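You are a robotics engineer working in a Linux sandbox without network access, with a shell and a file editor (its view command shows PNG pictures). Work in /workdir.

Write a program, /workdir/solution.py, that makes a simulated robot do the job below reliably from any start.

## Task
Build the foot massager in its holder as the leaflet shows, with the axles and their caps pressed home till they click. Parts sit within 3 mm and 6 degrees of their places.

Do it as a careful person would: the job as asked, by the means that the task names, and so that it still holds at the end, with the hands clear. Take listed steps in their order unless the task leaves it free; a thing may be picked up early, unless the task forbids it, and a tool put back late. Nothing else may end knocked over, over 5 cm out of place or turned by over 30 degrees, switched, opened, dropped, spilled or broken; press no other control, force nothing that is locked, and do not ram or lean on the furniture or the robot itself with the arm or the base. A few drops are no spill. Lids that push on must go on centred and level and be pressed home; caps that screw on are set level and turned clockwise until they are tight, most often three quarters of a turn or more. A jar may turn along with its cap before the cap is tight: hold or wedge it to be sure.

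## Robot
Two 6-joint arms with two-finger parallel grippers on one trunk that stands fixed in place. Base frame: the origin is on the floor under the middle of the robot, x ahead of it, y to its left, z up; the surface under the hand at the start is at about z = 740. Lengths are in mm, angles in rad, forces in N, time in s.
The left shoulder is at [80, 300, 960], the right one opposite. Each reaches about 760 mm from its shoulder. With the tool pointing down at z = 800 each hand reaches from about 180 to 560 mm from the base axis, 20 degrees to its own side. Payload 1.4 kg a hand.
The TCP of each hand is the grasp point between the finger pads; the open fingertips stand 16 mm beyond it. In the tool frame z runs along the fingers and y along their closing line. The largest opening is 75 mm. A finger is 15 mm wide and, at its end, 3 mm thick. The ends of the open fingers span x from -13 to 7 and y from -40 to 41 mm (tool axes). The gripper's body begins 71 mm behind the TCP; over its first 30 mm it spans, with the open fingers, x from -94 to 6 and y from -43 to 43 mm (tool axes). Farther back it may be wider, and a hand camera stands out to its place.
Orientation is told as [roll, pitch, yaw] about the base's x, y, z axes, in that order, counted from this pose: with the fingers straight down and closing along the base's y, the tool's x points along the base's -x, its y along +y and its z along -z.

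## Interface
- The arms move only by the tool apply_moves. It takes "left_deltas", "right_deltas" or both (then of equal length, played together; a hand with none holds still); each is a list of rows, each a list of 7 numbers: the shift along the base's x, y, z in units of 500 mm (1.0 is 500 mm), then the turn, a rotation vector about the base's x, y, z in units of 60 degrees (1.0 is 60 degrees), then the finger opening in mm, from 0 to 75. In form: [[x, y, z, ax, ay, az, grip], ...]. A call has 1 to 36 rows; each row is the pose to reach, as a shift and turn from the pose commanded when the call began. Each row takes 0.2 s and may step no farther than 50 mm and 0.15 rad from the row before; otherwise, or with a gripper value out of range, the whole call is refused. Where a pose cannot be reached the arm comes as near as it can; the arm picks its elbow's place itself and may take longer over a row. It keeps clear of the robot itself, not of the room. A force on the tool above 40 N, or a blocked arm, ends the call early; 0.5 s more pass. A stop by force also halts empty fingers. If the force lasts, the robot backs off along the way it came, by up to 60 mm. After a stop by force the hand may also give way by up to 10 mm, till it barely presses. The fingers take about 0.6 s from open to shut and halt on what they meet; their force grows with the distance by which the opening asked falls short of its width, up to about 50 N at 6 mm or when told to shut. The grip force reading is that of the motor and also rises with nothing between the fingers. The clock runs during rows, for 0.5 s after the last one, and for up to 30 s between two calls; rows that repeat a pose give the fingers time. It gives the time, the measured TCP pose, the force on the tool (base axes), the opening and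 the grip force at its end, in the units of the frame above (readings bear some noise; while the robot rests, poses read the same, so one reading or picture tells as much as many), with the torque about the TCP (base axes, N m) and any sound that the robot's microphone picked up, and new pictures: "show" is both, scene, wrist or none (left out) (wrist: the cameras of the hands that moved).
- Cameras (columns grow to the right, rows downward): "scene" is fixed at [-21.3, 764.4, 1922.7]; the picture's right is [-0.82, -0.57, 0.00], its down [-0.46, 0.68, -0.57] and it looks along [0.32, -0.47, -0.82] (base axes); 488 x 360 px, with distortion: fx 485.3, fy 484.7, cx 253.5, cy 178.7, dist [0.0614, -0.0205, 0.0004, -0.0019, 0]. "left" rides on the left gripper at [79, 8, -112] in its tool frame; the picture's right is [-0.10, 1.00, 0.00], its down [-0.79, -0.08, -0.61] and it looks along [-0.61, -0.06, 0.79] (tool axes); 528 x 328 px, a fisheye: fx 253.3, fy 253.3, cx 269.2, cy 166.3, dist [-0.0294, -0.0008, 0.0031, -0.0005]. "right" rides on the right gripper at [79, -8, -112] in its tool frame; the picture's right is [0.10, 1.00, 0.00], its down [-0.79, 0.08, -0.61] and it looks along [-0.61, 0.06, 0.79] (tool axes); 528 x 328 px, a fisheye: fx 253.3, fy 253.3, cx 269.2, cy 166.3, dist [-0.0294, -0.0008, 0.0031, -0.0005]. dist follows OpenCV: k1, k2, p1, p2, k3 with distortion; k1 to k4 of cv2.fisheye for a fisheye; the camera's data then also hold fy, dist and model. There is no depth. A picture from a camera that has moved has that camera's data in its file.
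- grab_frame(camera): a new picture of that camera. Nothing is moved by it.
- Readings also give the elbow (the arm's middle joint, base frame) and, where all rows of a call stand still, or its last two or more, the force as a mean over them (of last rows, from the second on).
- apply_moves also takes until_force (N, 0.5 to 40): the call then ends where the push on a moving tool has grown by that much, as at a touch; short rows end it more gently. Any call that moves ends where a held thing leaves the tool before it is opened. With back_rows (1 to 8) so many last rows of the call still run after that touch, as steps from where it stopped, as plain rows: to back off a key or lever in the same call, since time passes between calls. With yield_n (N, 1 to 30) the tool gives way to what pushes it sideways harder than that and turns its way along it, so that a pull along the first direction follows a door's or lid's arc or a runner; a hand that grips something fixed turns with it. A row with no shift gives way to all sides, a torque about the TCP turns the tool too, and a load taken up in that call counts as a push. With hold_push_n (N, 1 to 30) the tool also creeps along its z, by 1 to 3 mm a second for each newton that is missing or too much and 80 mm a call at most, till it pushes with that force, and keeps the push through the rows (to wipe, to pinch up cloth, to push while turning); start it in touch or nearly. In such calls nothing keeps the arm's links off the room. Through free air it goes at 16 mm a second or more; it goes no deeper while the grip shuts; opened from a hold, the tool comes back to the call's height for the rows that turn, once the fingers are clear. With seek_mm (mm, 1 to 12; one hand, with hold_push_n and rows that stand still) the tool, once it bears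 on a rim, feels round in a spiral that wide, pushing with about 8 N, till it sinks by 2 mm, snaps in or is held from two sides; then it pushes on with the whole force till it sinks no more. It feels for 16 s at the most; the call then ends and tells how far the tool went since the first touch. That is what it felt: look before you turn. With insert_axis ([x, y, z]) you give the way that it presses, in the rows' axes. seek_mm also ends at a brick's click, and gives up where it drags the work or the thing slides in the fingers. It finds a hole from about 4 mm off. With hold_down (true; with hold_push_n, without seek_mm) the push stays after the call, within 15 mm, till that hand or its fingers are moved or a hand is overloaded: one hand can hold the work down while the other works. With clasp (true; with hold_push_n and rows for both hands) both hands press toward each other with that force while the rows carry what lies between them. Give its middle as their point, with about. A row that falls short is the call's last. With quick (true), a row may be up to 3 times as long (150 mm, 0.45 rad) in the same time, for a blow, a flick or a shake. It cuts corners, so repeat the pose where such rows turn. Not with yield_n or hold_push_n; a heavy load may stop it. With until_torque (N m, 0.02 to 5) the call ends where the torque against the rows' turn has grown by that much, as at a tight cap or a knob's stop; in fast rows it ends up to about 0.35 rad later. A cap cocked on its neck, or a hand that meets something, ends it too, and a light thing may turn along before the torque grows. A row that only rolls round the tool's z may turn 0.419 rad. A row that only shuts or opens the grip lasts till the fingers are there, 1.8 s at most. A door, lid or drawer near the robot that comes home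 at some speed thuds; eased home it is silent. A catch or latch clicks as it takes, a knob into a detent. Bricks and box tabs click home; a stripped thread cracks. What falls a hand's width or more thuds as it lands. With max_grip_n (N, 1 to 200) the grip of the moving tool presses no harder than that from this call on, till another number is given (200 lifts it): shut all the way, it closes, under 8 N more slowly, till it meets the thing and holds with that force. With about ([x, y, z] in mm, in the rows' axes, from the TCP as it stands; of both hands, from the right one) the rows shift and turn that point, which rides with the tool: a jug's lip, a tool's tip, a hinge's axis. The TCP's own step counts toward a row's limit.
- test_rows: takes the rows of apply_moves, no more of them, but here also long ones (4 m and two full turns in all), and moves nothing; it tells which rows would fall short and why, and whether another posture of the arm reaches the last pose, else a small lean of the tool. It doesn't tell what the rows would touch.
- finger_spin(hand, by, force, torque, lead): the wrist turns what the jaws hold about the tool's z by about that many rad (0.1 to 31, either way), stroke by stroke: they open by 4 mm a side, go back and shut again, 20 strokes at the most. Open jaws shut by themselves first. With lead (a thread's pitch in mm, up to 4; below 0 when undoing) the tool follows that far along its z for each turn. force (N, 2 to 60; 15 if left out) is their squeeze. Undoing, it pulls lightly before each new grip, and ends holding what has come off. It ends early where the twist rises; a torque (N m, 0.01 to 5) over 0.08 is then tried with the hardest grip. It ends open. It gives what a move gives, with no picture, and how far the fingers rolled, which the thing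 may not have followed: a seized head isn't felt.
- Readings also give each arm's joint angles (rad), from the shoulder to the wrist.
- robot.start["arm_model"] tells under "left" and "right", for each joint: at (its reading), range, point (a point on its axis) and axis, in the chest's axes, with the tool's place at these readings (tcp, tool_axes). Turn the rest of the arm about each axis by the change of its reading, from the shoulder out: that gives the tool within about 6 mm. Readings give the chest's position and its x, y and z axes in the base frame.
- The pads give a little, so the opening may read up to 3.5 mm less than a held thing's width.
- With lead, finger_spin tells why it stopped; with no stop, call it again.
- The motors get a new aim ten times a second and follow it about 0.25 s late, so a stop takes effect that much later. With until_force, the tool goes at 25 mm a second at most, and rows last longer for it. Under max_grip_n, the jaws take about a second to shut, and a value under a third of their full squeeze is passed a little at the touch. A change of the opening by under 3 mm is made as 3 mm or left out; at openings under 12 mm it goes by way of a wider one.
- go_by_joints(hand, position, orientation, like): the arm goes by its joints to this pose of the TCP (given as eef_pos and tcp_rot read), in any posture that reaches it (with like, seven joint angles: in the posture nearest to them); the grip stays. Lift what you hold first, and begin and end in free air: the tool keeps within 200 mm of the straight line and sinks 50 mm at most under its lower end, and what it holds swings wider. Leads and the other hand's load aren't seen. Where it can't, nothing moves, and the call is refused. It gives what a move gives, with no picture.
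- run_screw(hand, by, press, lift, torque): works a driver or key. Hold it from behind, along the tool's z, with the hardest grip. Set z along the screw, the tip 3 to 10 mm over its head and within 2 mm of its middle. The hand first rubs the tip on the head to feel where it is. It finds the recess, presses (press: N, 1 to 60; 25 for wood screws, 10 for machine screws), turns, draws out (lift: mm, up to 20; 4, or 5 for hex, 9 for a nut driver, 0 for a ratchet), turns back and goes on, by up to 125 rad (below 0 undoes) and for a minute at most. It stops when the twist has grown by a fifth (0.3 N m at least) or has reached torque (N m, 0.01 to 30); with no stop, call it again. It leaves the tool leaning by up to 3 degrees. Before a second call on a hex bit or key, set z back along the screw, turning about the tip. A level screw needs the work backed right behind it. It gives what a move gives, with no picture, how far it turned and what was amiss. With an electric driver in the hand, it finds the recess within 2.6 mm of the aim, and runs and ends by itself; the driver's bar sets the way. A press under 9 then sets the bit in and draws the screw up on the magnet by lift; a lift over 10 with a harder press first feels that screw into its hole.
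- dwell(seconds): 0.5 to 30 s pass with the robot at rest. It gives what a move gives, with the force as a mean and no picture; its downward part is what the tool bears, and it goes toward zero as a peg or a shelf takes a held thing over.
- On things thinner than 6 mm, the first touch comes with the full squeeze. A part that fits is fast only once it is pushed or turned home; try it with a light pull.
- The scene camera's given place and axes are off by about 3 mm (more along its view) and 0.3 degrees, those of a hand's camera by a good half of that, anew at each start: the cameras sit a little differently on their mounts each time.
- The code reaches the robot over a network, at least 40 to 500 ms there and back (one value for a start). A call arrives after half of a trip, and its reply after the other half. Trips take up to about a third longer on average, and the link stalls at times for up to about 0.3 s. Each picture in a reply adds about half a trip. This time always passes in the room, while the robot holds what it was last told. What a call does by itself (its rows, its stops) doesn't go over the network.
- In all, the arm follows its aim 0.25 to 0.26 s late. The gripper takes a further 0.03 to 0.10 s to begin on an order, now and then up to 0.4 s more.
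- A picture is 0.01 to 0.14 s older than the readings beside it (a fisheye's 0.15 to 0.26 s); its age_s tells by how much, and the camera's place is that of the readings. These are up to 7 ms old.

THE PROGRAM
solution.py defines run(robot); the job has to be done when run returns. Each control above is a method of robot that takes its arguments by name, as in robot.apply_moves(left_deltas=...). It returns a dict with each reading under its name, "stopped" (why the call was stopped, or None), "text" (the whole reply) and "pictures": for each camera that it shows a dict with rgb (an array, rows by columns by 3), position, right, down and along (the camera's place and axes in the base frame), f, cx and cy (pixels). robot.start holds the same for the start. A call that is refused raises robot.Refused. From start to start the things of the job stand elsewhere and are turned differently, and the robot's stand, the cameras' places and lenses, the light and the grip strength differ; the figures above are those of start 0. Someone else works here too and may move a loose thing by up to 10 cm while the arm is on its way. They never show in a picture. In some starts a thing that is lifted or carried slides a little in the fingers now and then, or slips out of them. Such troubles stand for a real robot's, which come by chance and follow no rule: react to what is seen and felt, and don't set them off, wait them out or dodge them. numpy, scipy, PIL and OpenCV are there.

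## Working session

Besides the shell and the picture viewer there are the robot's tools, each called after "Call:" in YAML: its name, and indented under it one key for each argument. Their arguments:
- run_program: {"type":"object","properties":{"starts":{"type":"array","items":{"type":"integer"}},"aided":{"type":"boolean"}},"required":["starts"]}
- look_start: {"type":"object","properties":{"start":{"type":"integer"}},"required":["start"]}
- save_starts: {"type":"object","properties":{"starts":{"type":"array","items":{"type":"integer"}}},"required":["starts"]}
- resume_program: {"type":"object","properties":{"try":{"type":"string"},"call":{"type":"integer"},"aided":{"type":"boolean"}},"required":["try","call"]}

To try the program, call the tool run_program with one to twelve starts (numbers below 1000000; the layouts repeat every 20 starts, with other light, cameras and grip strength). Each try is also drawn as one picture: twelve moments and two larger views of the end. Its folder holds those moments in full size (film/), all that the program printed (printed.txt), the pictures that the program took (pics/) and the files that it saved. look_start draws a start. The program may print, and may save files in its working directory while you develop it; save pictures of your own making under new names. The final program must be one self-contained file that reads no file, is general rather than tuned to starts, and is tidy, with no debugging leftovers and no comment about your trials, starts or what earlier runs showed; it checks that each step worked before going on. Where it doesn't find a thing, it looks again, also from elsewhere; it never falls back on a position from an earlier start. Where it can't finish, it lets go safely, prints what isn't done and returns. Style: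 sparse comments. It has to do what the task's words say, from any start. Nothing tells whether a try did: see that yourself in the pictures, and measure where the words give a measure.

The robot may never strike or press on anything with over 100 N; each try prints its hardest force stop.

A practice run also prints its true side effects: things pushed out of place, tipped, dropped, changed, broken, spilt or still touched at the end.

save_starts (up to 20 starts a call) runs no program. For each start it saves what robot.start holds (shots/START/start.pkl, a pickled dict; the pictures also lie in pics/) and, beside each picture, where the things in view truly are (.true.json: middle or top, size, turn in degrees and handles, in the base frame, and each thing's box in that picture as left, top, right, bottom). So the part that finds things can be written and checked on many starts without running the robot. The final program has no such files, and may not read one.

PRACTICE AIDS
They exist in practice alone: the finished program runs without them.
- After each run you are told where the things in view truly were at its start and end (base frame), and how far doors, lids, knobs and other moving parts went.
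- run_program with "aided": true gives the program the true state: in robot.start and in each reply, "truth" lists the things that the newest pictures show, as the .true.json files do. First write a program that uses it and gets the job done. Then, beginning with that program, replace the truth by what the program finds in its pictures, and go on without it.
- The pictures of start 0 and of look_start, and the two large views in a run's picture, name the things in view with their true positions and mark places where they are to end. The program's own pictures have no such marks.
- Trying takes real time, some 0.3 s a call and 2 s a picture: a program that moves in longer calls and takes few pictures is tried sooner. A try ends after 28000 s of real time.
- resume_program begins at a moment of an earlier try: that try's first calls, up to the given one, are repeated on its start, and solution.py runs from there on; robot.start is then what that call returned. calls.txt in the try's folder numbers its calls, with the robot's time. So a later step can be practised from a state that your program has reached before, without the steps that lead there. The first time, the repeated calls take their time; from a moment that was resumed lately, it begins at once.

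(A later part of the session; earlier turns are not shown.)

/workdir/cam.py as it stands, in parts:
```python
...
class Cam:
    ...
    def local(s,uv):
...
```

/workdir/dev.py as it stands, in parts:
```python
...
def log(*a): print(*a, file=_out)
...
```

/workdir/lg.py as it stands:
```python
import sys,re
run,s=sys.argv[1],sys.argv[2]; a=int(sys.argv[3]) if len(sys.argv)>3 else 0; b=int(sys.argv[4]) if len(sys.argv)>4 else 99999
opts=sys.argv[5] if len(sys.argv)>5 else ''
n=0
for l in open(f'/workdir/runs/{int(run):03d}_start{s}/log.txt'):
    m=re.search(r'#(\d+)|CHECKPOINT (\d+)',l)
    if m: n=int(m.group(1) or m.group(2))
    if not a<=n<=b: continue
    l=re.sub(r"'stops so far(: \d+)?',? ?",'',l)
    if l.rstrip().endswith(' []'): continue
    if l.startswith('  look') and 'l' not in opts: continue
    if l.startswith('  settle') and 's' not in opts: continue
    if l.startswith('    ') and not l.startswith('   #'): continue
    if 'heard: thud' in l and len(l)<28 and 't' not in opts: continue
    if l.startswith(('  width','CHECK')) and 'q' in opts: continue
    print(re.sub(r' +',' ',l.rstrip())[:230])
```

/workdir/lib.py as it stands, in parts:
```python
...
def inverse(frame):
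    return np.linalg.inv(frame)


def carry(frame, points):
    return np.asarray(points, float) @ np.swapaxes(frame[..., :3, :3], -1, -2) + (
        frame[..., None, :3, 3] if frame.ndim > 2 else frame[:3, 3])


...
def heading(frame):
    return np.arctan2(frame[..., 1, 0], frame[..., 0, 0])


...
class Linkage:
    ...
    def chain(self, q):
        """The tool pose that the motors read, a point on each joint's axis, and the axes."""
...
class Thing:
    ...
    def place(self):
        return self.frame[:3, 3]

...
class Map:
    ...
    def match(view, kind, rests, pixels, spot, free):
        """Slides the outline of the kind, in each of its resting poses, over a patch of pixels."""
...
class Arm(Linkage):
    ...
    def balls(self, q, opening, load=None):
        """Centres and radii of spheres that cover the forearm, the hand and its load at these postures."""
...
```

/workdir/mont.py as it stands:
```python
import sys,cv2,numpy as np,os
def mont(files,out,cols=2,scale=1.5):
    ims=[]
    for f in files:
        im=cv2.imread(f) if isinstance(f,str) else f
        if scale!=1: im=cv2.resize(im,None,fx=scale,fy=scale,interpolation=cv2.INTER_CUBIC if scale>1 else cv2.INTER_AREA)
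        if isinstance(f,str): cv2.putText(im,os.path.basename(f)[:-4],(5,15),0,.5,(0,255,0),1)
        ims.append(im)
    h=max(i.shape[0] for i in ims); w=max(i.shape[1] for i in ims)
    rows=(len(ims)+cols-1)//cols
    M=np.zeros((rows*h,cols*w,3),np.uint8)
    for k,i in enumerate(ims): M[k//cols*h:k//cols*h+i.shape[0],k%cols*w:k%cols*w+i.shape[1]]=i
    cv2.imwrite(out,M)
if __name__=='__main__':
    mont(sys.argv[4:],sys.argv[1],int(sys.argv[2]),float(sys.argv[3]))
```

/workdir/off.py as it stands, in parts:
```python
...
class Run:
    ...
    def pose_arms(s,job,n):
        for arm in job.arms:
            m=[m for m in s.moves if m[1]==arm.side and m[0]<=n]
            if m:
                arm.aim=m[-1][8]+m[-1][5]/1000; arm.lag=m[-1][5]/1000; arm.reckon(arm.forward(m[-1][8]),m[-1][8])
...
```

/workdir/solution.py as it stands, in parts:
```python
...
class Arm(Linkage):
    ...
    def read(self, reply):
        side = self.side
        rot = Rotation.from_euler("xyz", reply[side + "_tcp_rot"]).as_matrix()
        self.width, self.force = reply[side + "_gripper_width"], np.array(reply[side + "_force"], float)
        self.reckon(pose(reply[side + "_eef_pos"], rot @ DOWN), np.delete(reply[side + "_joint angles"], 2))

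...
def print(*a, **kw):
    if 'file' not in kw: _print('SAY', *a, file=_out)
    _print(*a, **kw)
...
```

```bash
cd /workdir; for r in 019 020 021 022 023 024; do echo "=== $r"; diff <(python3 -c "
import re
s=open('runs/${r}_start2/solution.py').read()
i=s.rfind('STATE=')
print(s[s.find('\n',i):])") /dev/null | cut -c3-170 | head -48; python3 lg.py $r 2 0 9999 q | cut -c1-150 | head -24; done 2>&1 | head -230
```

```text
=== 019
48d0



def tell(job, what):
    log(what, [(t['name'], t['centre'], t['size'], t.get('tilt'), t.get('foot_top_z')) for t in job.robot.truth if 'cap' in t['name'] or 'end' in t['name']], len(job.ro
def run(robot):
    import traceback
    job = restore(STATE, Spy(robot))
    try:
        seat = job.steps[-1][2]
        arm = job.fetch(seat); tell(job, 'held')
        goal, fits = job.plan.deliver(arm, seat)
        def press(arm, seat):
            start = arm.q.copy()
            job.send(arm, arm.spaced(np.array([arm.aim, arm.pushing(start, 8)]), 10), rest=2)
            log('light', job.offset(arm, seat), arm.force)
            job.view(arm); tell(job, 'light')
            job.send(arm, arm.spaced(np.array([arm.aim, (arm.q + start) / 2]), 15))
            return True
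        job.press = press
        job.fit(arm, seat, goal)
        cap = seat.part
        job.map.loosen(cap, [1, 1, 5, .05, .05, 0])
        job.measure(*job.arms); tell(job, 'released'); log(cap.local[:3, 3] - seat.local[:3, 3])
        job.view(arm); tell(job, 'released')
        job.grip(arm, 0)
        rot = arm.frame[:3, :3]
        top = carry(cap.frame, 16 * UP)
        tip = np.array([5.0, 0, 16])
        goal = pose(top - rot @ tip, rot)
        job.glide(arm, shifted(goal, 8 * UP))
        job.measure(*job.arms)
        job.settle(arm, shifted(goal, 4 * UP), tip, np.array([1, 1, 3, .05, .05, .05]))
        start = arm.posture(goal)
        job.sounds = ''
        for force in range(4, 41, 4):
            job.send(arm, arm.spaced(np.array([arm.aim, arm.pushing(start, force)]), 10), rest=2)
            log('push', force, carry(arm.frame, tip) - top, arm.force, job.sounds)
            job.view(arm); tell(job, 'push')
            if job.clicked: break
        job.send(arm, arm.spaced(np.array([arm.aim, start]), 15))
        job.lift(arm, 40)
        job.map.loosen(cap, [1, 1, 5, .05, .05, 0])
        job.measure(*job.arms); log(cap.local[:3, 3] - seat.local[:3, 3])
        job.view(arm); tell(job, 'end')
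    except Exception as e:
        log(traceback.format_exc()); print('FAILED', e)
PLAN #542 the cap at 200 mm over hole 3 right [ 386. -272. 740.] [ 0.23 0.6 -0.77]
held [('end board', [378.0, 50.0, 955.0], [150.0, 50.0, 18.0], 0, [946.0, 964.0])] 16
 dipped #568 [ 0.6 0.6 -1.2] F [ 0.5 -1.2 1.9]
light [-0.31 0.74 -9.06] [2.4 3.2 6.6]
light [('end board', [377.0, 50.0, 955.0], [150.0, 50.0, 18.0], 0, [946.0, 964.0])] 16
released [('end board', [378.0, 50.0, 955.0], [150.0, 50.0, 18.0], 0, [946.0, 964.0])] 16
[0. 0. 0.]
released [('end board', [378.0, 50.0, 955.0], [150.0, 50.0, 18.0], 0, [946.0, 964.0])] 16
push 4 [-1.75 -0.07 0.35] [2.4 3.8 7.4]
push [('end board', [378.0, 50.0, 955.0], [150.0, 50.0, 18.0], 0, [946.0, 964.0])] 16
push 8 [-1.53 -0.05 -0.39] [-0.2 -0.7 6.5]
push [('end board', [378.0, 50.0, 955.0], [150.0, 50.0, 18.0], 0, [946.0, 964.0])] 16
push 12 [-1.7 -0.45 -1.46] [-1.1 -1.6 8.9]
push [('end board', [378.0, 50.0, 955.0], [150.0, 50.0, 18.0], 0, [946.0, 964.0])] 16
push 16 [-1.35 -1.96 -2.28] [-0.8 -0.6 15. ]
push [('end board', [379.0, 50.0, 955.0], [150.0, 50.0, 18.0], 0, [946.0, 964.0])] 16
push 20 [-2.42 -2.6 -4.98] [ 0.7 0.8 19.7]
push [('end board', [379.0, 50.0, 955.0], [150.0, 50.0, 18.0], 0, [946.0, 964.0])] 16
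push 24 [-3. -3.14 -5.88] [ 0.9 1.5 23. ]
push [('end board', [379.0, 50.0, 955.0], [150.0, 50.0, 18.0], 0, [946.0, 964.0])] 16
push 28 [ -2.45 -3.88 -11.58] [ 0.7 0.6 26. ]
push [('end board', [379.0, 50.0, 955.0], [150.0, 50.0, 18.0], 0, [946.0, 964.0])] 16
push 32 [ -3.14 -4. -12.5 ] [-0.9 0.3 28.1]
push [('end board', [379.0, 50.0, 955.0], [150.0, 50.0, 18.0], 0, [946.0, 964.0])] 16
=== 020
33d0



def tell(job, what):
    log(what, [(t['name'][:8], t['centre'], t['size'], t.get('tilt'), t.get('foot_top_z')) for t in job.robot.truth if 'cap' in t['name'] or 'end' in t['name'] or 'axle
def run(robot):
    import traceback
    job = restore(STATE, Spy(robot))
    try:
        for seat in job.steps[-1][::-1]:
            arm = job.fetch(seat)
            goal, fits = job.plan.deliver(arm, seat)
            def press(arm, seat):
                start = arm.q.copy(); out = []
                for force in (3, 4, 5, 6, 7, 8, 10, 12, 15, 20, 10, 0, -2, -4, -5, -6, 0, 4, 8, 12, 16, 8):
                    job.send(arm, arm.spaced(np.array([arm.aim, arm.pushing(start, force)]), 10), rest=2)
                    out.append('%d:%.1f/%.0f%s' % (force, job.offset(arm, seat)[2], arm.force[2], job.robot.last.get('heard', '')))
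                log(' '.join(out), job.offset(arm, seat), lean(arm.load.frame))
                job.send(arm, arm.spaced(np.array([arm.aim, (arm.q + start) / 2]), 15))
                return True
            job.press = press
            job.fit(arm, seat, goal)
        top = carry(job.holder.frame, (BASE_TOP + 210) * UP)
        arm = job.arms[1]
        job.park(job.arms[0])
        def worth(eyes): return -np.abs(norm(eyes - top) - 150) / 50 - np.abs(eyes[:, 2] - top[2]) / 15 - np.abs(eyes[:, 1] - top[1]) / 100
        job.observe(arm, top + grid((0,), (-50, 50), (0,)), worth)
        for seat in job.steps[-1]: job.map.loosen(seat.part, [1, 1, 3, .05, .05, 0])
        job.measure(arm); tell(job, 'end')
        for seat in job.steps[-1]: log(seat.part.local[:3, 3] - seat.local[:3, 3])
    except Exception as e:
        log(traceback.format_exc()); print('FAILED', e)

PLAN #542 the cap at 200 mm over hole 3 right [ 386. -272. 740.] [ 0.23 0.6 -0.77]
 dipped #564 [ 0.5 0. -7.1] F [-1.8 -2.1 0.5]
3:-9.0/3 4:-9.0/2 5:-9.1/4 6:-9.2/5 7:-9.7/6 8:-9.9/6 10:-10.2/8 12:-10.9/10 15:-11.7/13 20:-13.2/19 10:-10.4/9 0:-9.5/-2 -2:-5.7/-2 -4:-5.4/-2 -5:-4.
Traceback (most recent call last):
 File "solution.py", line 1707, in run
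 File "solution.py", line 1662, in outer
 File "solution.py", line 1667, in <lambda>
 File "solution.py", line 1650, in checkpoint
AttributeError: Can't get local object 'run.<locals>.press'

SAY FAILED Can't get local object 'run.<locals>.press'
=== 021
34d0



def tell(job, what):
    log(what, [(t['name'][:8], t['centre'], t['size'], t.get('tilt'), t.get('foot_top_z')) for t in job.robot.truth if 'cap' in t['name'] or 'axle' in t['name']], len(j
def press(job, arm, seat):
    start = arm.q.copy(); out = []
    for force in (3, 4, 6, 8, 10, 12, 15, 18, 22, 26, 10):
        job.send(arm, arm.spaced(np.array([arm.aim, arm.pushing(start, force)]), 10), rest=2)
        out.append('%d:%.1f/%.0f%s' % (force, job.offset(arm, seat)[2], arm.force[2], job.robot.last.get('heard', '')))
    job.send(arm, arm.spaced(np.array([arm.aim, (arm.q + start) / 2]), 15))
    log('P', ' '.join(out), job.offset(arm, seat), lean(arm.load.frame))
    job.view(arm); tell(job, 'T')
    return True
Job.press = press
def run(robot):
    import traceback
    job = restore(STATE, Spy(robot))
    try:
        for seat in job.steps[-1][::-1]:
            arm = job.fetch(seat)
            goal, fits = job.plan.deliver(arm, seat)
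            job.fit(arm, seat, goal)
        top = carry(job.holder.frame, (BASE_TOP + 210) * UP)
        arm = job.arms[1]
        job.park(job.arms[0])
        def worth(eyes): return -np.abs(norm(eyes - top) - 150) / 50 - np.abs(eyes[:, 2] - top[2]) / 15 - np.abs(eyes[:, 1] - top[1]) / 100
        job.observe(arm, top + grid((0,), (-50, 50), (0,)), worth)
        for seat in job.steps[-1]: job.map.loosen(seat.part, [1, 1, 3, .05, .05, 0])
        job.measure(arm); tell(job, 'end')
        for seat in job.steps[-1]: log(seat.part.local[:3, 3] - seat.local[:3, 3])
    except Exception as e:
        log(traceback.format_exc()); print('FAILED', e)

PLAN #111 the cap at 200 mm over hole 3 right [ 386. -272. 740.] [ 0.45 -0.22 -0.87]
 dipped #140 [ 0.1 -1. -7.3] F [-3.2 -4.3 -0.4]
 #146 ['heard: snap']
P 3:-7.3/-1 4:-7.3/2 6:-7.6/3 8:-8.2/4 10:-9.1/7 12:-10.1/12snap 15:-11.2/11 18:-11.7/18 22:-14.3/21 26:-16.1/22 10:-9.6/11 [-1.43 -1.49 -8.51] 0.7932
T [('wooden a', [380.0, 95.0, 862.0], [10.0, 10.0, 224.0], 0, [750.0, 974.0]), ('wooden a', [379.0, 50.0, 862.0], [10.0, 10.0, 224.0], 0, [750.0, 974.
Traceback (most recent call last):
 File "solution.py", line 1719, in run
 File "solution.py", line 1509, in fit
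 File "solution.py", line 1016, in glide
<run_path>.Trouble: a pose lies beyond the right arm

SAY FAILED a pose lies beyond the right arm
=== 022
47d0



def dip(job, arm, seat, rate):
    out = []
    aim = arm.q.copy(); aim[1] += arm.drag(arm.q)[1]; z0 = job.offset(arm, seat)[2]
    for depth in (0, 2, 4, 6, 8, 10):
        a = aim.copy(); a[1] -= (z0 + depth) / rate[2]
        job.send(arm, arm.spaced(np.array([arm.aim, a]), 2))
        out.append('%d:%.1f/%.0f%s' % (depth, job.offset(arm, seat)[2], arm.force[2], job.robot.last.get('heard', '')))
    log('D', ' '.join(out), job.offset(arm, seat), lean(arm.load.frame))
def press(job, arm, seat):
    job.sounds = ''
    start = arm.q.copy(); out = []
    for force in (4, 8, 12, 16, 20, 25):
        job.send(arm, arm.spaced(np.array([arm.aim, arm.pushing(start, force)]), 10), rest=1)
        out.append('%d:%.1f/%.0f%s' % (force, job.offset(arm, seat)[2], arm.force[2], job.robot.last.get('heard', '')))
        if job.clicked: break
    job.send(arm, arm.spaced(np.array([arm.aim, (arm.q + start) / 2]), 15))
    log('P #%d' % job.robot.n, ' '.join(out), job.offset(arm, seat), lean(arm.load.frame))
    job.measure(arm)
    log('  then', job.offset(arm, seat), lean(arm.load.frame))
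    return True
Job.press = press
Job.dip = dip
def run(robot):
    import traceback
    job = restore(STATE, Spy(robot))
    for seat in job.steps[-1][::-1]:
        try:
            arm = job.fetch(seat)
            goal, fits = job.plan.deliver(arm, seat)
            job.fit(arm, seat, goal)
        except Exception as e:
            log(traceback.format_exc()); print('FAILED', e)
            job.recover()
    top = carry(job.holder.frame, (BASE_TOP + 210) * UP)
    arm = job.arms[1]
    job.park(job.arms[0])
    def worth(eyes): return -np.abs(norm(eyes - top) - 150) / 50 - np.abs(eyes[:, 2] - top[2]) / 15 - np.abs(eyes[:, 1] - top[1]) / 100
    job.observe(arm, top + grid((0,), (-50, 50), (0,)), worth)
    for seat in job.steps[-1]:
        if seat.part: job.map.loosen(seat.part, [1, 1, 3, .0, .0, 0])
    job.measure(arm)
    for seat in job.steps[-1]:
        if seat.part: log(seat.part.local[:3, 3] - seat.local[:3, 3])

PLAN #542 the cap at 200 mm over hole 3 right [ 386. -272. 740.] [ 0.23 0.6 -0.77]
D 0:1.3/-0 2:-3.0/-1 4:-3.0/1 6:-3.6/1 8:-3.6/2 10:-10.3/-0 [ 0.49 -0.15 -10.29] 0.8325759185628536
P #580 4:-9.8/6 8:-10.9/10 12:-12.0/13 16:-13.3/16 20:-14.2/18 25:-20.1/20 [ 1.76 -0.53 -10.38] 0.7404236368764011
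 then [ 1.47 -0.67 -9.87] 0.7282271399031055
PLAN #584 the cap at 200 mm over hole 2 right [310. 0. 740.] [-0.15 0.09 -0.98]
RELAY to [ 290. -155. 740.]
 #600 ['right hand out of reach, approached as far as the arm can: row 12 (row 12: the arm would meet the other arm; short by 8.0 mm and 0.0 rad)']
Traceback (most recent call last):
 File "solution.py", line 1729, in run
 File "solution.py", line 1504, in fit
 File "solution.py", line 1470, in enter
 File "solution.py", line 1008, in drive
 File "solution.py", line 1627, in send
 File "solution.py", line 992, in send
```

```bash
cd /workdir; for r in 023 024; do echo "=== $r"; python3 lg.py $r 2 0 9999 q | cut -c1-200 | head -14; done; python3 - <<'EOF'
from off import *
for s,n in ((20,785),(27,None),(29,578)):
    R=Run(25,s)
    for k in R.states:
        job=R.job(k)
        if job.steps[6][0].done:
            H=job.work.parent; E=job.steps[6][0].part
            print(s,k,'holder',H.place.round(1),np.degrees(heading(H.frame)).round(1),'end in holder',carry(inverse(H.frame),E.place).round(1),np.degrees(heading(inverse(H.frame)@E.frame)).round(1),'world',(E.place-H.place).round(1),'work',job.work.local[:3,3].round(1),[x.done for x in job.steps[7]])
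            if k>1200: break
for s in (2,0,7,9):
    print(s,[(t['name'],t['centre'],t.get('turn')) for t in json.load(open(f'shots/{s}/pics/000_scene.true.json'))['things'] if 'hold' in t['name'] or 'base' in t['name']] if isinstance(json.load(open(f'shots/{s}/pics/000_scene.true.json')),dict) else [(t['name'],t['centre']) for t in json.load(open(f'shots/{s}/pics/000_scene.true.json')) if 'hold' in t['name'] or 'base' in t['name']])
EOF
```

```text
=== 023
PLAN #111 the cap at 200 mm over hole 3 right [ 386. -272. 740.] [ 0.45 -0.22 -0.87]
D 0:-0.8/-1 2:-1.2/2 4:-4.6/-1 6:-5.0/2 8:-7.5/2 10:-7.5/1 12:-7.6/2 14:-7.7/0 16:-7.8/2 18:-8.0/1 [-0.04 -0.32 -8.02] 1.2871001982737107
 seen #157 [ 0.46 0.08 -7.21]
 #170 ['heard: snap']
P #173 5:-6.3/6 7:-6.9/4 9:-7.9/4 11:-8.1/10 13:-9.8/11snap [ 0.49 0.56 -8.22] 1.2783471916798939
 then [ 0.16 0.43 -8.36] 1.3422118798871128
SIDE #181 True [-114.78 -8.64 -1.43] cap [ 0.15 0.32 -8.86] 0.8536585365853658
PLAN #182 the cap at 200 mm over hole 2 left [310. 0. 740.] [ 0.34 -0.04 -0.94]
D 0:0.8/2 2:-5.2/-0 4:-5.4/1 [ 0.29 -0.62 -5.37] 0.766643945588534
SIDE #215 True [-120.13 -12.45 -1.18] cap [ 0.88 -1.16 -7.61] 0.8
=== 024
PLAN #542 the cap at 200 mm over hole 3 right [ 386. -272. 740.] [ 0.23 0.6 -0.77]
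eye [-75.49 210.05 -11.26]
D 2:-1.7/0 6:-7.0/0 9:-7.4/1 12:-8.0/2 16:-8.3/2 [ 0.53 -1.04 -8.34] 0.6323671370100316
 #575 ['heard: snap']
P #577 8:-8.7/6 14:-12.0/13snap [-0.49 -2.12 -8.94] 0.6466132605431516
20 785 holder [429.6  97.8 740.1] 90.1 end in holder [  4.1   1.1 205.3] 2.3 world [ -1.    4.  205.3] work [ 0.3 -0.3 -0.1] [False, False, False]
20 909 holder [429.5  97.8 740.1] 90.1 end in holder [  4.    0.8 205.6] 1.3 world [ -0.8   3.8 205.6] work [ 0.1  0.1 -0.2] [False, False, False]
20 1043 holder [429.5  97.8 740.1] 90.1 end in holder [  1.7  -1.6 205.5] 0.5 world [  1.7   1.6 205.5] work [-0.7  0.  -0.4] [False, False, False]
20 1194 holder [429.5  97.9 740.1] 90.1 end in holder [  1.5  -1.1 205.4] 0.1 world [  1.2   1.4 205.4] work [-1.2  0.3 -0.4] [False, False, False]
20 1440 holder [429.6  97.9 740.1] 90.1 end in holder [  1.2   0.2 205.6] 0.2 world [ -0.1   1.1 205.6] work [-1.6 -0.1 -0.3] [False, False, False]
27 593 holder [530.4  49.5 740. ] 90.0 end in holder [ -0.1   2.3 206. ] 0.5 world [ -2.1  -0.3 206. ] work [-0.4  1.4 -0.2] [False, False, False]
27 692 holder [530.5  49.6 740. ] 90.0 end in holder [ -0.4   3.6 206.6] 0.0 world [ -3.4  -0.5 206.6] work [-0.4  1.3 -0.4] [False, False, False]
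27 757 holder [530.5  49.7 740. ] 90.0 end in holder [ -0.9   2.9 206.5] -0.6 world [ -2.8  -1.1 206.5] work [-0.6  1.9 -0.5] [False, False, False]
27 834 holder [530.5  49.7 740. ] 90.1 end in holder [ -1.6   2.3 206.3] -0.8 world [ -2.1  -1.7 206.3] work [-0.7  2.  -0.7] [False, False, False]
27 854 holder [530.5  49.8 740. ] 90.0 end in holder [ -0.7   1.6 206.1] -0.9 world [ -1.4  -0.9 206.1] work [ 0.1  1.4 -0.9] [False, False, True]
27 890 holder [530.5  49.8 740. ] 90.1 end in holder [ -0.8   1.7 206. ] -0.9 world [ -1.5  -0.9 206. ] work [-0.1  1.8 -0.9] [False, True, True]
27 993 holder [530.5  50.1 740. ] 90.1 end in holder [ -0.2  -0.8 205.7] -0.1 world [  1.   -0.3 205.7] work [ 0.   0.9 -1. ] [False, True, True]
27 1079 holder [530.4  50.1 740. ] 90.1 end in holder [  0.4  -1.3 205.4] 0.3 world [  1.5   0.2 205.4] work [ 0.4  1.1 -1.2] [False, True, True]
29 578 holder [427.1   1.6 740.1] 89.9 end in holder [  0.2   2.4 205.7] 0.7 world [ -2.4   0.3 205.7] work [-0.2  0.8 -0.2] [False, False, False]
29 714 holder [427.2   1.7 740.1] 89.9 end in holder [ -0.3   3.1 205.5] 1.5 world [ -3.   -0.1 205.5] work [-0.7  1.2 -0.3] [False, False, False]
29 812 holder [427.2   1.7 740.1] 89.9 end in holder [ -2.5  -0.9 205.6] 1.5 world [  1.   -2.3 205.6] work [-0.8  0.2 -0.3] [False, False, False]
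29 903 holder [427.3   1.7 740.1] 89.9 end in holder [ -3.1  -4.7 205.7] -0.5 world [  4.8  -3.  205.7] work [-1.7 -1.1 -0.2] [False, False, False]
29 1003 holder [427.3   1.7 740.1] 89.9 end in holder [ -3.2  -3.5 205.9] -2.1 world [  3.6  -3.  205.9] work [-2.4  0.3 -0.1] [False, False, False]
29 1095 holder [427.3   1.7 740.1] 89.9 end in holder [ -2.7  -4.3 205.8] -1.7 world [  4.6  -2.6 205.8] work [-1.6 -1.7 -0.2] [False, False, False]
29 1173 holder [427.3   1.7 740.1] 89.9 end in holder [ -3.9  -5.1 205.8] -3.3 world [  5.3  -3.8 205.8] work [-2.6 -1.1 -0.2] [False, False, False]
29 1254 holder [427.4   1.7 740.1] 89.9 end in holder [ -4.5  -6.5 205.8] -3.6 world [  6.8  -4.3 205.8] work [-2.2 -1.9 -0.2] [False, False, False]
2 []
0 []
7 []
9 []
```

```bash
cd /workdir; python3 lg.py 025 26 486 772 q | grep -v seated | cut -c1-200 | head -60; python3 - <<'EOF'
from off import *
R=Run(25,26)
for l in open(R.dir+'/log.txt'):
    m=re.match(r"\s+#(\d+) .*meet the other",l)
    if m:
        n=int(m.group(1)); job=R.job(n); R.pose_arms(job,n)
        a,b=job.arms; ca,ra=a.balls(a.q,75); cb,rb=b.balls(b.q,75)
        d=cdist(ca,cb)-ra[:,None]-rb; i,j=np.unravel_index(d.argmin(),d.shape)
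        ja,jb=a.chain(a.q)[1],b.chain(b.q)[1]
        print(n,[m[1] for m in R.moves if m[0]==n],round(d.min()),i,ra[i],j,rb[j],'L',carry(inverse(a.frame),ca[i]).round(),'R',carry(inverse(b.frame),cb[j]).round(),a.q,b.q)
EOF
```

```text
PLAN #489 the ribbed roller at 42 mm over hole 2 right [ 302. -218. 740.] [ 0.25 0.52 -0.82]
 dipped #510 [ -0. 0. -16.1] F [-2.2 0.4 0.9]
PLAN #514 the knobbed roller at 42 mm over hole 1 right [ 354. -133. 740.] [-0.02 0.77 -0.64]
 dipped #534 [ 0.2 0.6 -15.8] F [-1.1 0.2 1.1]
PLAN #542 the middle rail at 84 mm over hole 2 right [ 633. -291. 740.] [ 0.29 0.57 -0.77]
RELAY pass False
MEET [295. 14. 927.] [-0.03 0.94 -0.33] [294. 118. 978.] [ 0.01 -0.8 -0.6 ]
SAY Trying again: the middle rail is not where it was.
RELAY pass False
MEET [309. -71. 956.] [-0.1 0.81 -0.57] [297. 42. 977.] [ 0.11 -0.93 -0.35]
 dipped #618 [ -0. 0.6 -19. ] F [-2.8 0.4 -0.1]
PLAN #626 the knobbed roller at 98 mm over hole 3 right [ 379. -354. 740.] [ 0.25 -0.72 -0.64]
 dipped #651 [ -0. -0.3 -16.6] F [-1.5 -0.6 0. ]
PLAN #655 the ribbed roller at 98 mm over hole 2 right [617. -22. 740.] [ 0.75 0.17 -0.64]
 dipped #680 [ -0.1 0.2 -15.4] F [-0.7 -0.6 0.9]
PLAN #684 the knobbed roller at 98 mm over hole 1 right [523. -93. 740.] [ 0.74 -0.22 -0.64]
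 dipped #704 [ -0.5 0.5 -16.5] F [-1. 0. 1.3]
PLAN #712 the ribbed roller at 140 mm over hole 3 right [570. 77. 740.] [ 0.6 0.47 -0.64]
 dipped #731 [ 0.4 -0.5 -15.4] F [-1. -0.8 1.5]
PLAN #735 the knobbed roller at 140 mm over hole 2 right [ 581. -463. 740.] [ 0.12 -0.63 -0.77]
SAY Trying again: the right arm has no free way.
PLAN #738 the knobbed roller at 140 mm over hole 2 right [ 581. -463. 740.] [ 0.12 -0.63 -0.77]
SAY Trying again: the right arm has no free way.
PLAN #739 the knobbed roller at 140 mm over hole 2 right [ 581. -463. 740.] [ 0.5 0.27 -0.82]
 dipped #768 [ -0.1 0.2 -15.5] F [-1.9 0.9 1.2]
PLAN #772 the ribbed roller at 140 mm over hole 1 right [524. 192. 740.] [ 0.71 0.41 -0.57]
75 ['right'] 85 6 52.0 0 52.0 L [ -43.   52. -221.] R [-179.  230. -246.] [1.33 1.16 0.74 0.81 2.24 0.01] [-0.15  0.65  1.52  0.98  0.57 -1.46]
76 ['left'] 85 6 52.0 0 52.0 L [ -43.   52. -221.] R [-179.  230. -246.] [1.33 1.16 0.74 0.81 2.24 0.01] [-0.15  0.65  1.52  0.98  0.57 -1.46]
86 ['right'] 85 6 52.0 0 52.0 L [ -44.   53. -222.] R [-195.  223. -257.] [1.33 1.16 0.74 0.81 2.24 0.01] [-0.15  0.65  1.59  0.88  0.57 -1.44]
88 ['left'] 85 6 52.0 0 52.0 L [ -44.   53. -222.] R [-195.  223. -257.] [1.33 1.16 0.74 0.81 2.24 0.01] [-0.15  0.65  1.59  0.88  0.57 -1.44]
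98 ['right'] 85 6 52.0 0 52.0 L [ -44.   53. -222.] R [-196.  223. -258.] [1.33 1.16 0.74 0.81 2.24 0.01] [-0.15  0.64  1.59  0.87  0.57 -1.44]
100 ['left'] 87 6 52.0 0 52.0 L [ -44.   53. -222.] R [-196.  223. -258.] [1.33 1.16 0.75 0.81 2.24 0.01] [-0.15  0.64  1.59  0.87  0.57 -1.44]
110 ['right'] 87 6 52.0 0 52.0 L [ -44.   53. -222.] R [-195.  222. -260.] [1.33 1.16 0.75 0.81 2.24 0.01] [-0.15  0.64  1.59  0.87  0.58 -1.44]
112 ['left'] 87 6 52.0 0 52.0 L [ -44.   53. -222.] R [-195.  222. -260.] [1.33 1.16 0.75 0.81 2.24 0.01] [-0.15  0.64  1.59  0.87  0.58 -1.44]
122 ['right'] 87 6 52.0 0 52.0 L [ -44.   53. -222.] R [-195.  223. -261.] [1.33 1.16 0.75 0.81 2.24 0.01] [-0.15  0.64  1.59  0.86  0.58 -1.43]
124 ['left'] 87 6 52.0 0 52.0 L [ -44.   53. -222.] R [-195.  223. -261.] [1.33 1.16 0.75 0.81 2.24 0.01] [-0.15  0.64  1.59  0.86  0.58 -1.43]
134 ['right'] 87 6 52.0 0 52.0 L [ -44.   53. -222.] R [-193.  224. -259.] [1.33 1.16 0.75 0.81 2.24 0.01] [-0.15  0.64  1.58  0.88  0.58 -1.44]
136 ['left'] 87 6 52.0 0 52.0 L [ -44.   53. -222.] R [-193.  224. -259.] [1.33 1.16 0.75 0.81 2.24 0.01] [-0.15  0.64  1.58  0.88  0.58 -1.44]
147 ['right'] 87 6 52.0 0 52.0 L [ -44.   53. -222.] R [-196.  223. -260.] [1.33 1.16 0.75 0.81 2.24 0.01] [-0.15  0.65  1.59  0.87  0.58 -1.44]
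149 ['left'] 87 6 52.0 0 52.0 L [ -44.   53. -222.] R [-196.  223. -260.] [1.33 1.16 0.75 0.81 2.24 0.01] [-0.15  0.65  1.59  0.87  0.58 -1.44]
165 ['right'] 87 6 52.0 0 52.0 L [ -44.   53. -222.] R [-193.  224. -261.] [1.33 1.16 0.75 0.81 2.24 0.01] [-0.15  0.65  1.6   0.86  0.58 -1.42]
167 ['left'] 87 6 52.0 0 52.0 L [ -44.   53. -222.] R [-193.  224. -261.] [1.33 1.16 0.75 0.81 2.24 0.01] [-0.15  0.65  1.6   0.86  0.58 -1.42]
177 ['right'] 86 6 52.0 0 52.0 L [ -44.   53. -222.] R [-194.  223. -258.] [1.33 1.16 0.75 0.81 2.24 0.01] [-0.14  0.65  1.58  0.89  0.58 -1.45]
179 ['left'] 86 6 52.0 0 52.0 L [ -44.   53. -222.] R [-194.  223. -258.] [1.33 1.16 0.75 0.81 2.24 0.01] [-0.14  0.65  1.58  0.89  0.58 -1.45]
184 ['left'] 92 6 52.0 0 52.0 L [ -44.   53. -222.] R [-173.  233. -250.] [1.33 1.16 0.77 0.81 2.24 0.01] [-0.15  0.62  1.54  0.96  0.58 -1.42]
186 ['left'] 90 6 52.0 0 52.0 L [ -44.   53. -222.] R [-173.  233. -250.] [1.33 1.16 0.76 0.81 2.24 0.01] [-0.15  0.62  1.54  0.96  0.58 -1.42]
```

```bash
cd /workdir; python3 lg.py 025 26 58 92 l | cut -c1-220; grep -E "^(7[0-9]|8[0-9]) " runs/025_start26/moves.txt | cut -c1-200 | head -12; python3 mont.py v/a.png 2 0.8 runs/025_start26/o074_left.jpg runs/025_start26/o074_right.jpg runs/025_start26/o556_left.jpg runs/025_start26/o554_right.jpg
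```

```text
CHECKPOINT 59 clock 109.8 wall 101 cpu 11
 look #60 scene moved [0.2 0. 0.3] 0.02deg sup 08889909099898879993994 0.4s
PLAN #60 the axle at -14 mm over hole 2 right [ 535. -577. 748.] [ 0.38 -0.78 -0.5 ]
 look #62 right moved [ 1.7 -0.6 0.2] 0.34deg sup 6970968 0.1s
 look #64 right moved [-2.4 0.7 -0.7] 0.62deg sup 8980667 0.1s
 look #68 right moved [ 0.2 0.5 -0.3] 0.20deg sup 8920888 load [86.7 -0.9 57.3] [-49.1 0. -28.9] 0.29 0.1s
 width 8.4 in hand [86.75 -0.87 57.28] [-0.86 0. -0.51] 0.29
 look #74 right moved [ 0.8 -0.6 0.5] 0.25deg sup 9998856499994 load [87.4 -0.8 55.6] [-49. -0. -29.1] 0.81 0.4s
 look #74 left moved [-0.3 0.2 -1.8] 0.29deg sup 99898866004099999994 0.4s
 #75 ['right hand out of reach, approached as far as the arm can: row 2 (row 2: the arm would meet the other arm; short by 4.0 mm and 0.0 rad)']
SAY Trying again: the right arm was stopped (out of reach).
 #76 ['left hand out of reach, approached as far as the arm can: row 1 (row 1: the arm would meet the other arm; short by 9.0 mm and 0.017 rad)']
CHECKPOINT 78 clock 143.9 wall 131 cpu 13
 look #81 right moved [ 0.4 -0.3 -0.1] 0.22deg sup 9987876599994 load [87.4 -0.8 55.8] [-49. 0. -29.] 0.79 0.4s
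 look #81 left moved [-0.5 -0.3 0.3] 0.08deg sup 98997867005099999994 0.4s
 look #85 right moved [-0. 0.5 1.2] 0.26deg sup 8997865499994 load [87.4 -0.8 55.7] [-49.1 0. -29. ] 0.78 0.4s
 look #85 left moved [-0.5 -0.2 0.2] 0.08deg sup 99997855004099999994 0.4s
 #86 ['right hand out of reach, approached as far as the arm can: row 2 (row 2: the arm would meet the other arm; short by 7.0 mm and 0.017 rad)']
SAY Trying again: the right arm was stopped (out of reach).
 #88 ['left hand out of reach, approached as far as the arm can: row 1 (row 1: the arm would meet the other arm; short by 11.0 mm and 0.017 rad)']
CHECKPOINT 90 clock 155.7 wall 147 cpu 14
70 right 25 daim [  213.4    47.1   -37.5   869.8 -1683.8 -1923.6] dq [  208.4    -6.    -84.    884.8 -1654.4 -1903.2] lag [  4.  18.  20.  18. -29. -20.] F [0.7 0.1 1.5] tau [-0.01  0.67  0.58  0.17
71 left 18 daim [  367.3   552.9  -838.8   100.4   250.6 -1807.9] dq [  363.1   530.6  -820.3   124.1   228.5 -1790.2] lag [  6.  22. -15. -24.  21. -23.] F [-1.6  7.2  1.2] tau [ 0.82 -0.31 -1.37 -1.
72 left 1 daim [ -5.5 -22.2  15.5  23.7 -20.6  22.5] dq [-1.1 -1.6  0.1 -0.3  1.4 -5.4] lag [ 1.  2. -0.  0. -1.  5.] F [-0.6 -0.5  0.2] tau [-0.46  0.18  0.16  0.11  0.08 -0.01] q [1.33 1.16 0.74 0.8
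75 right 4 daim [ -2.3  -7.4 -17.9 -17.5  25.1  13.3] dq [ 0.8 10.7 -0.1  0.2  1.6 -0.4] lag [0. 0. 0. 0. 0. 0.] F [-0.1 -0.2  2.1] tau [ 0.08  0.73  0.38 -0.11  0.21 -0.08] q [-0.15  0.65  1.52  0.98
76 left 11 daim [-1.1 -1.5  0.4  0.1  1.4 -5.6] dq [ 0.   0.1  0.2  0.4  0.  -0.2] lag [0. 0. 0. 0. 0. 0.] F [ 0.4 -0.9 -0.7] tau [-0.   -0.23  0.04  0.19  0.11 -0.05] q [1.33 1.16 0.74 0.81 2.24 0.01
78 right 6 daim [   1.7  -72.3 -109.5  154.3    0.2    0.8] dq [ -1.  -44.9 -80.2 126.3  -0.1   1.8] lag [  2. -27. -29.  28.   0.  -1.] F [ 0.5  0.4 -3.3] tau [-0.13 -1.18 -0.59  0.19 -0.32  0.1 ] q 
79 right 3 daim [   7.3   77.8  130.8 -182.3   26.6   46.2] dq [   1.4   36.4   80.6 -117.1   10.6   21.2] lag [  8.  14.  21. -37.  16.  24.] F [ 0.8 -0.9  1. ] tau [0.42 0.42 0.46 0.14 0.14 0.01] q 
82 right 4 daim [ -10.3  -14.1   55.2 -100.8  -49.    -1.3] dq [  -2.1   -2.2   65.1 -115.6   -6.5   10.6] lag [ -0.   3.  12. -21. -26.  12.] F [ 2.5 -0.6  1.1] tau [0.38 0.64 1.01 0.5  0.   0.1 ] q 
83 right 1 daim [  0.3  -2.8 -12.2  20.9  26.  -12.1] dq [-0.6  0.7 -1.3 -0.4  0.1 -1.4] lag [ 1. -1.  1.  0. -0.  1.] F [ 0.7 -0.8 -0.2] tau [ 0.38  0.    0.21  0.17 -0.11  0.05] q [-0.15  0.63  1.59
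86 right 5 daim [ -0.9  11.3  -1.6  -0.3  -3.3 -15.4] dq [ -0.5  11.5   0.3   0.7  -3.1 -13.9] lag [0. 0. 0. 0. 0. 0.] F [-2.2  1.6  0.8] tau [-0.76  0.01 -0.63 -0.56  0.18 -0.2 ] q [-0.15  0.65  1.59
88 left 10 daim [-0.1  0.1  0.1  0.  -0.   0. ] dq [-0.7 -1.1  0.5  0.1 -0.2 -0.2] lag [0. 0. 0. 0. 0. 0.] F [ 1.  -1.9 -0.3] tau [ 0.08  0.08  0.37  0.4   0.06 -0.01] q [1.33 1.16 0.74 0.81 2.24 0.01
```

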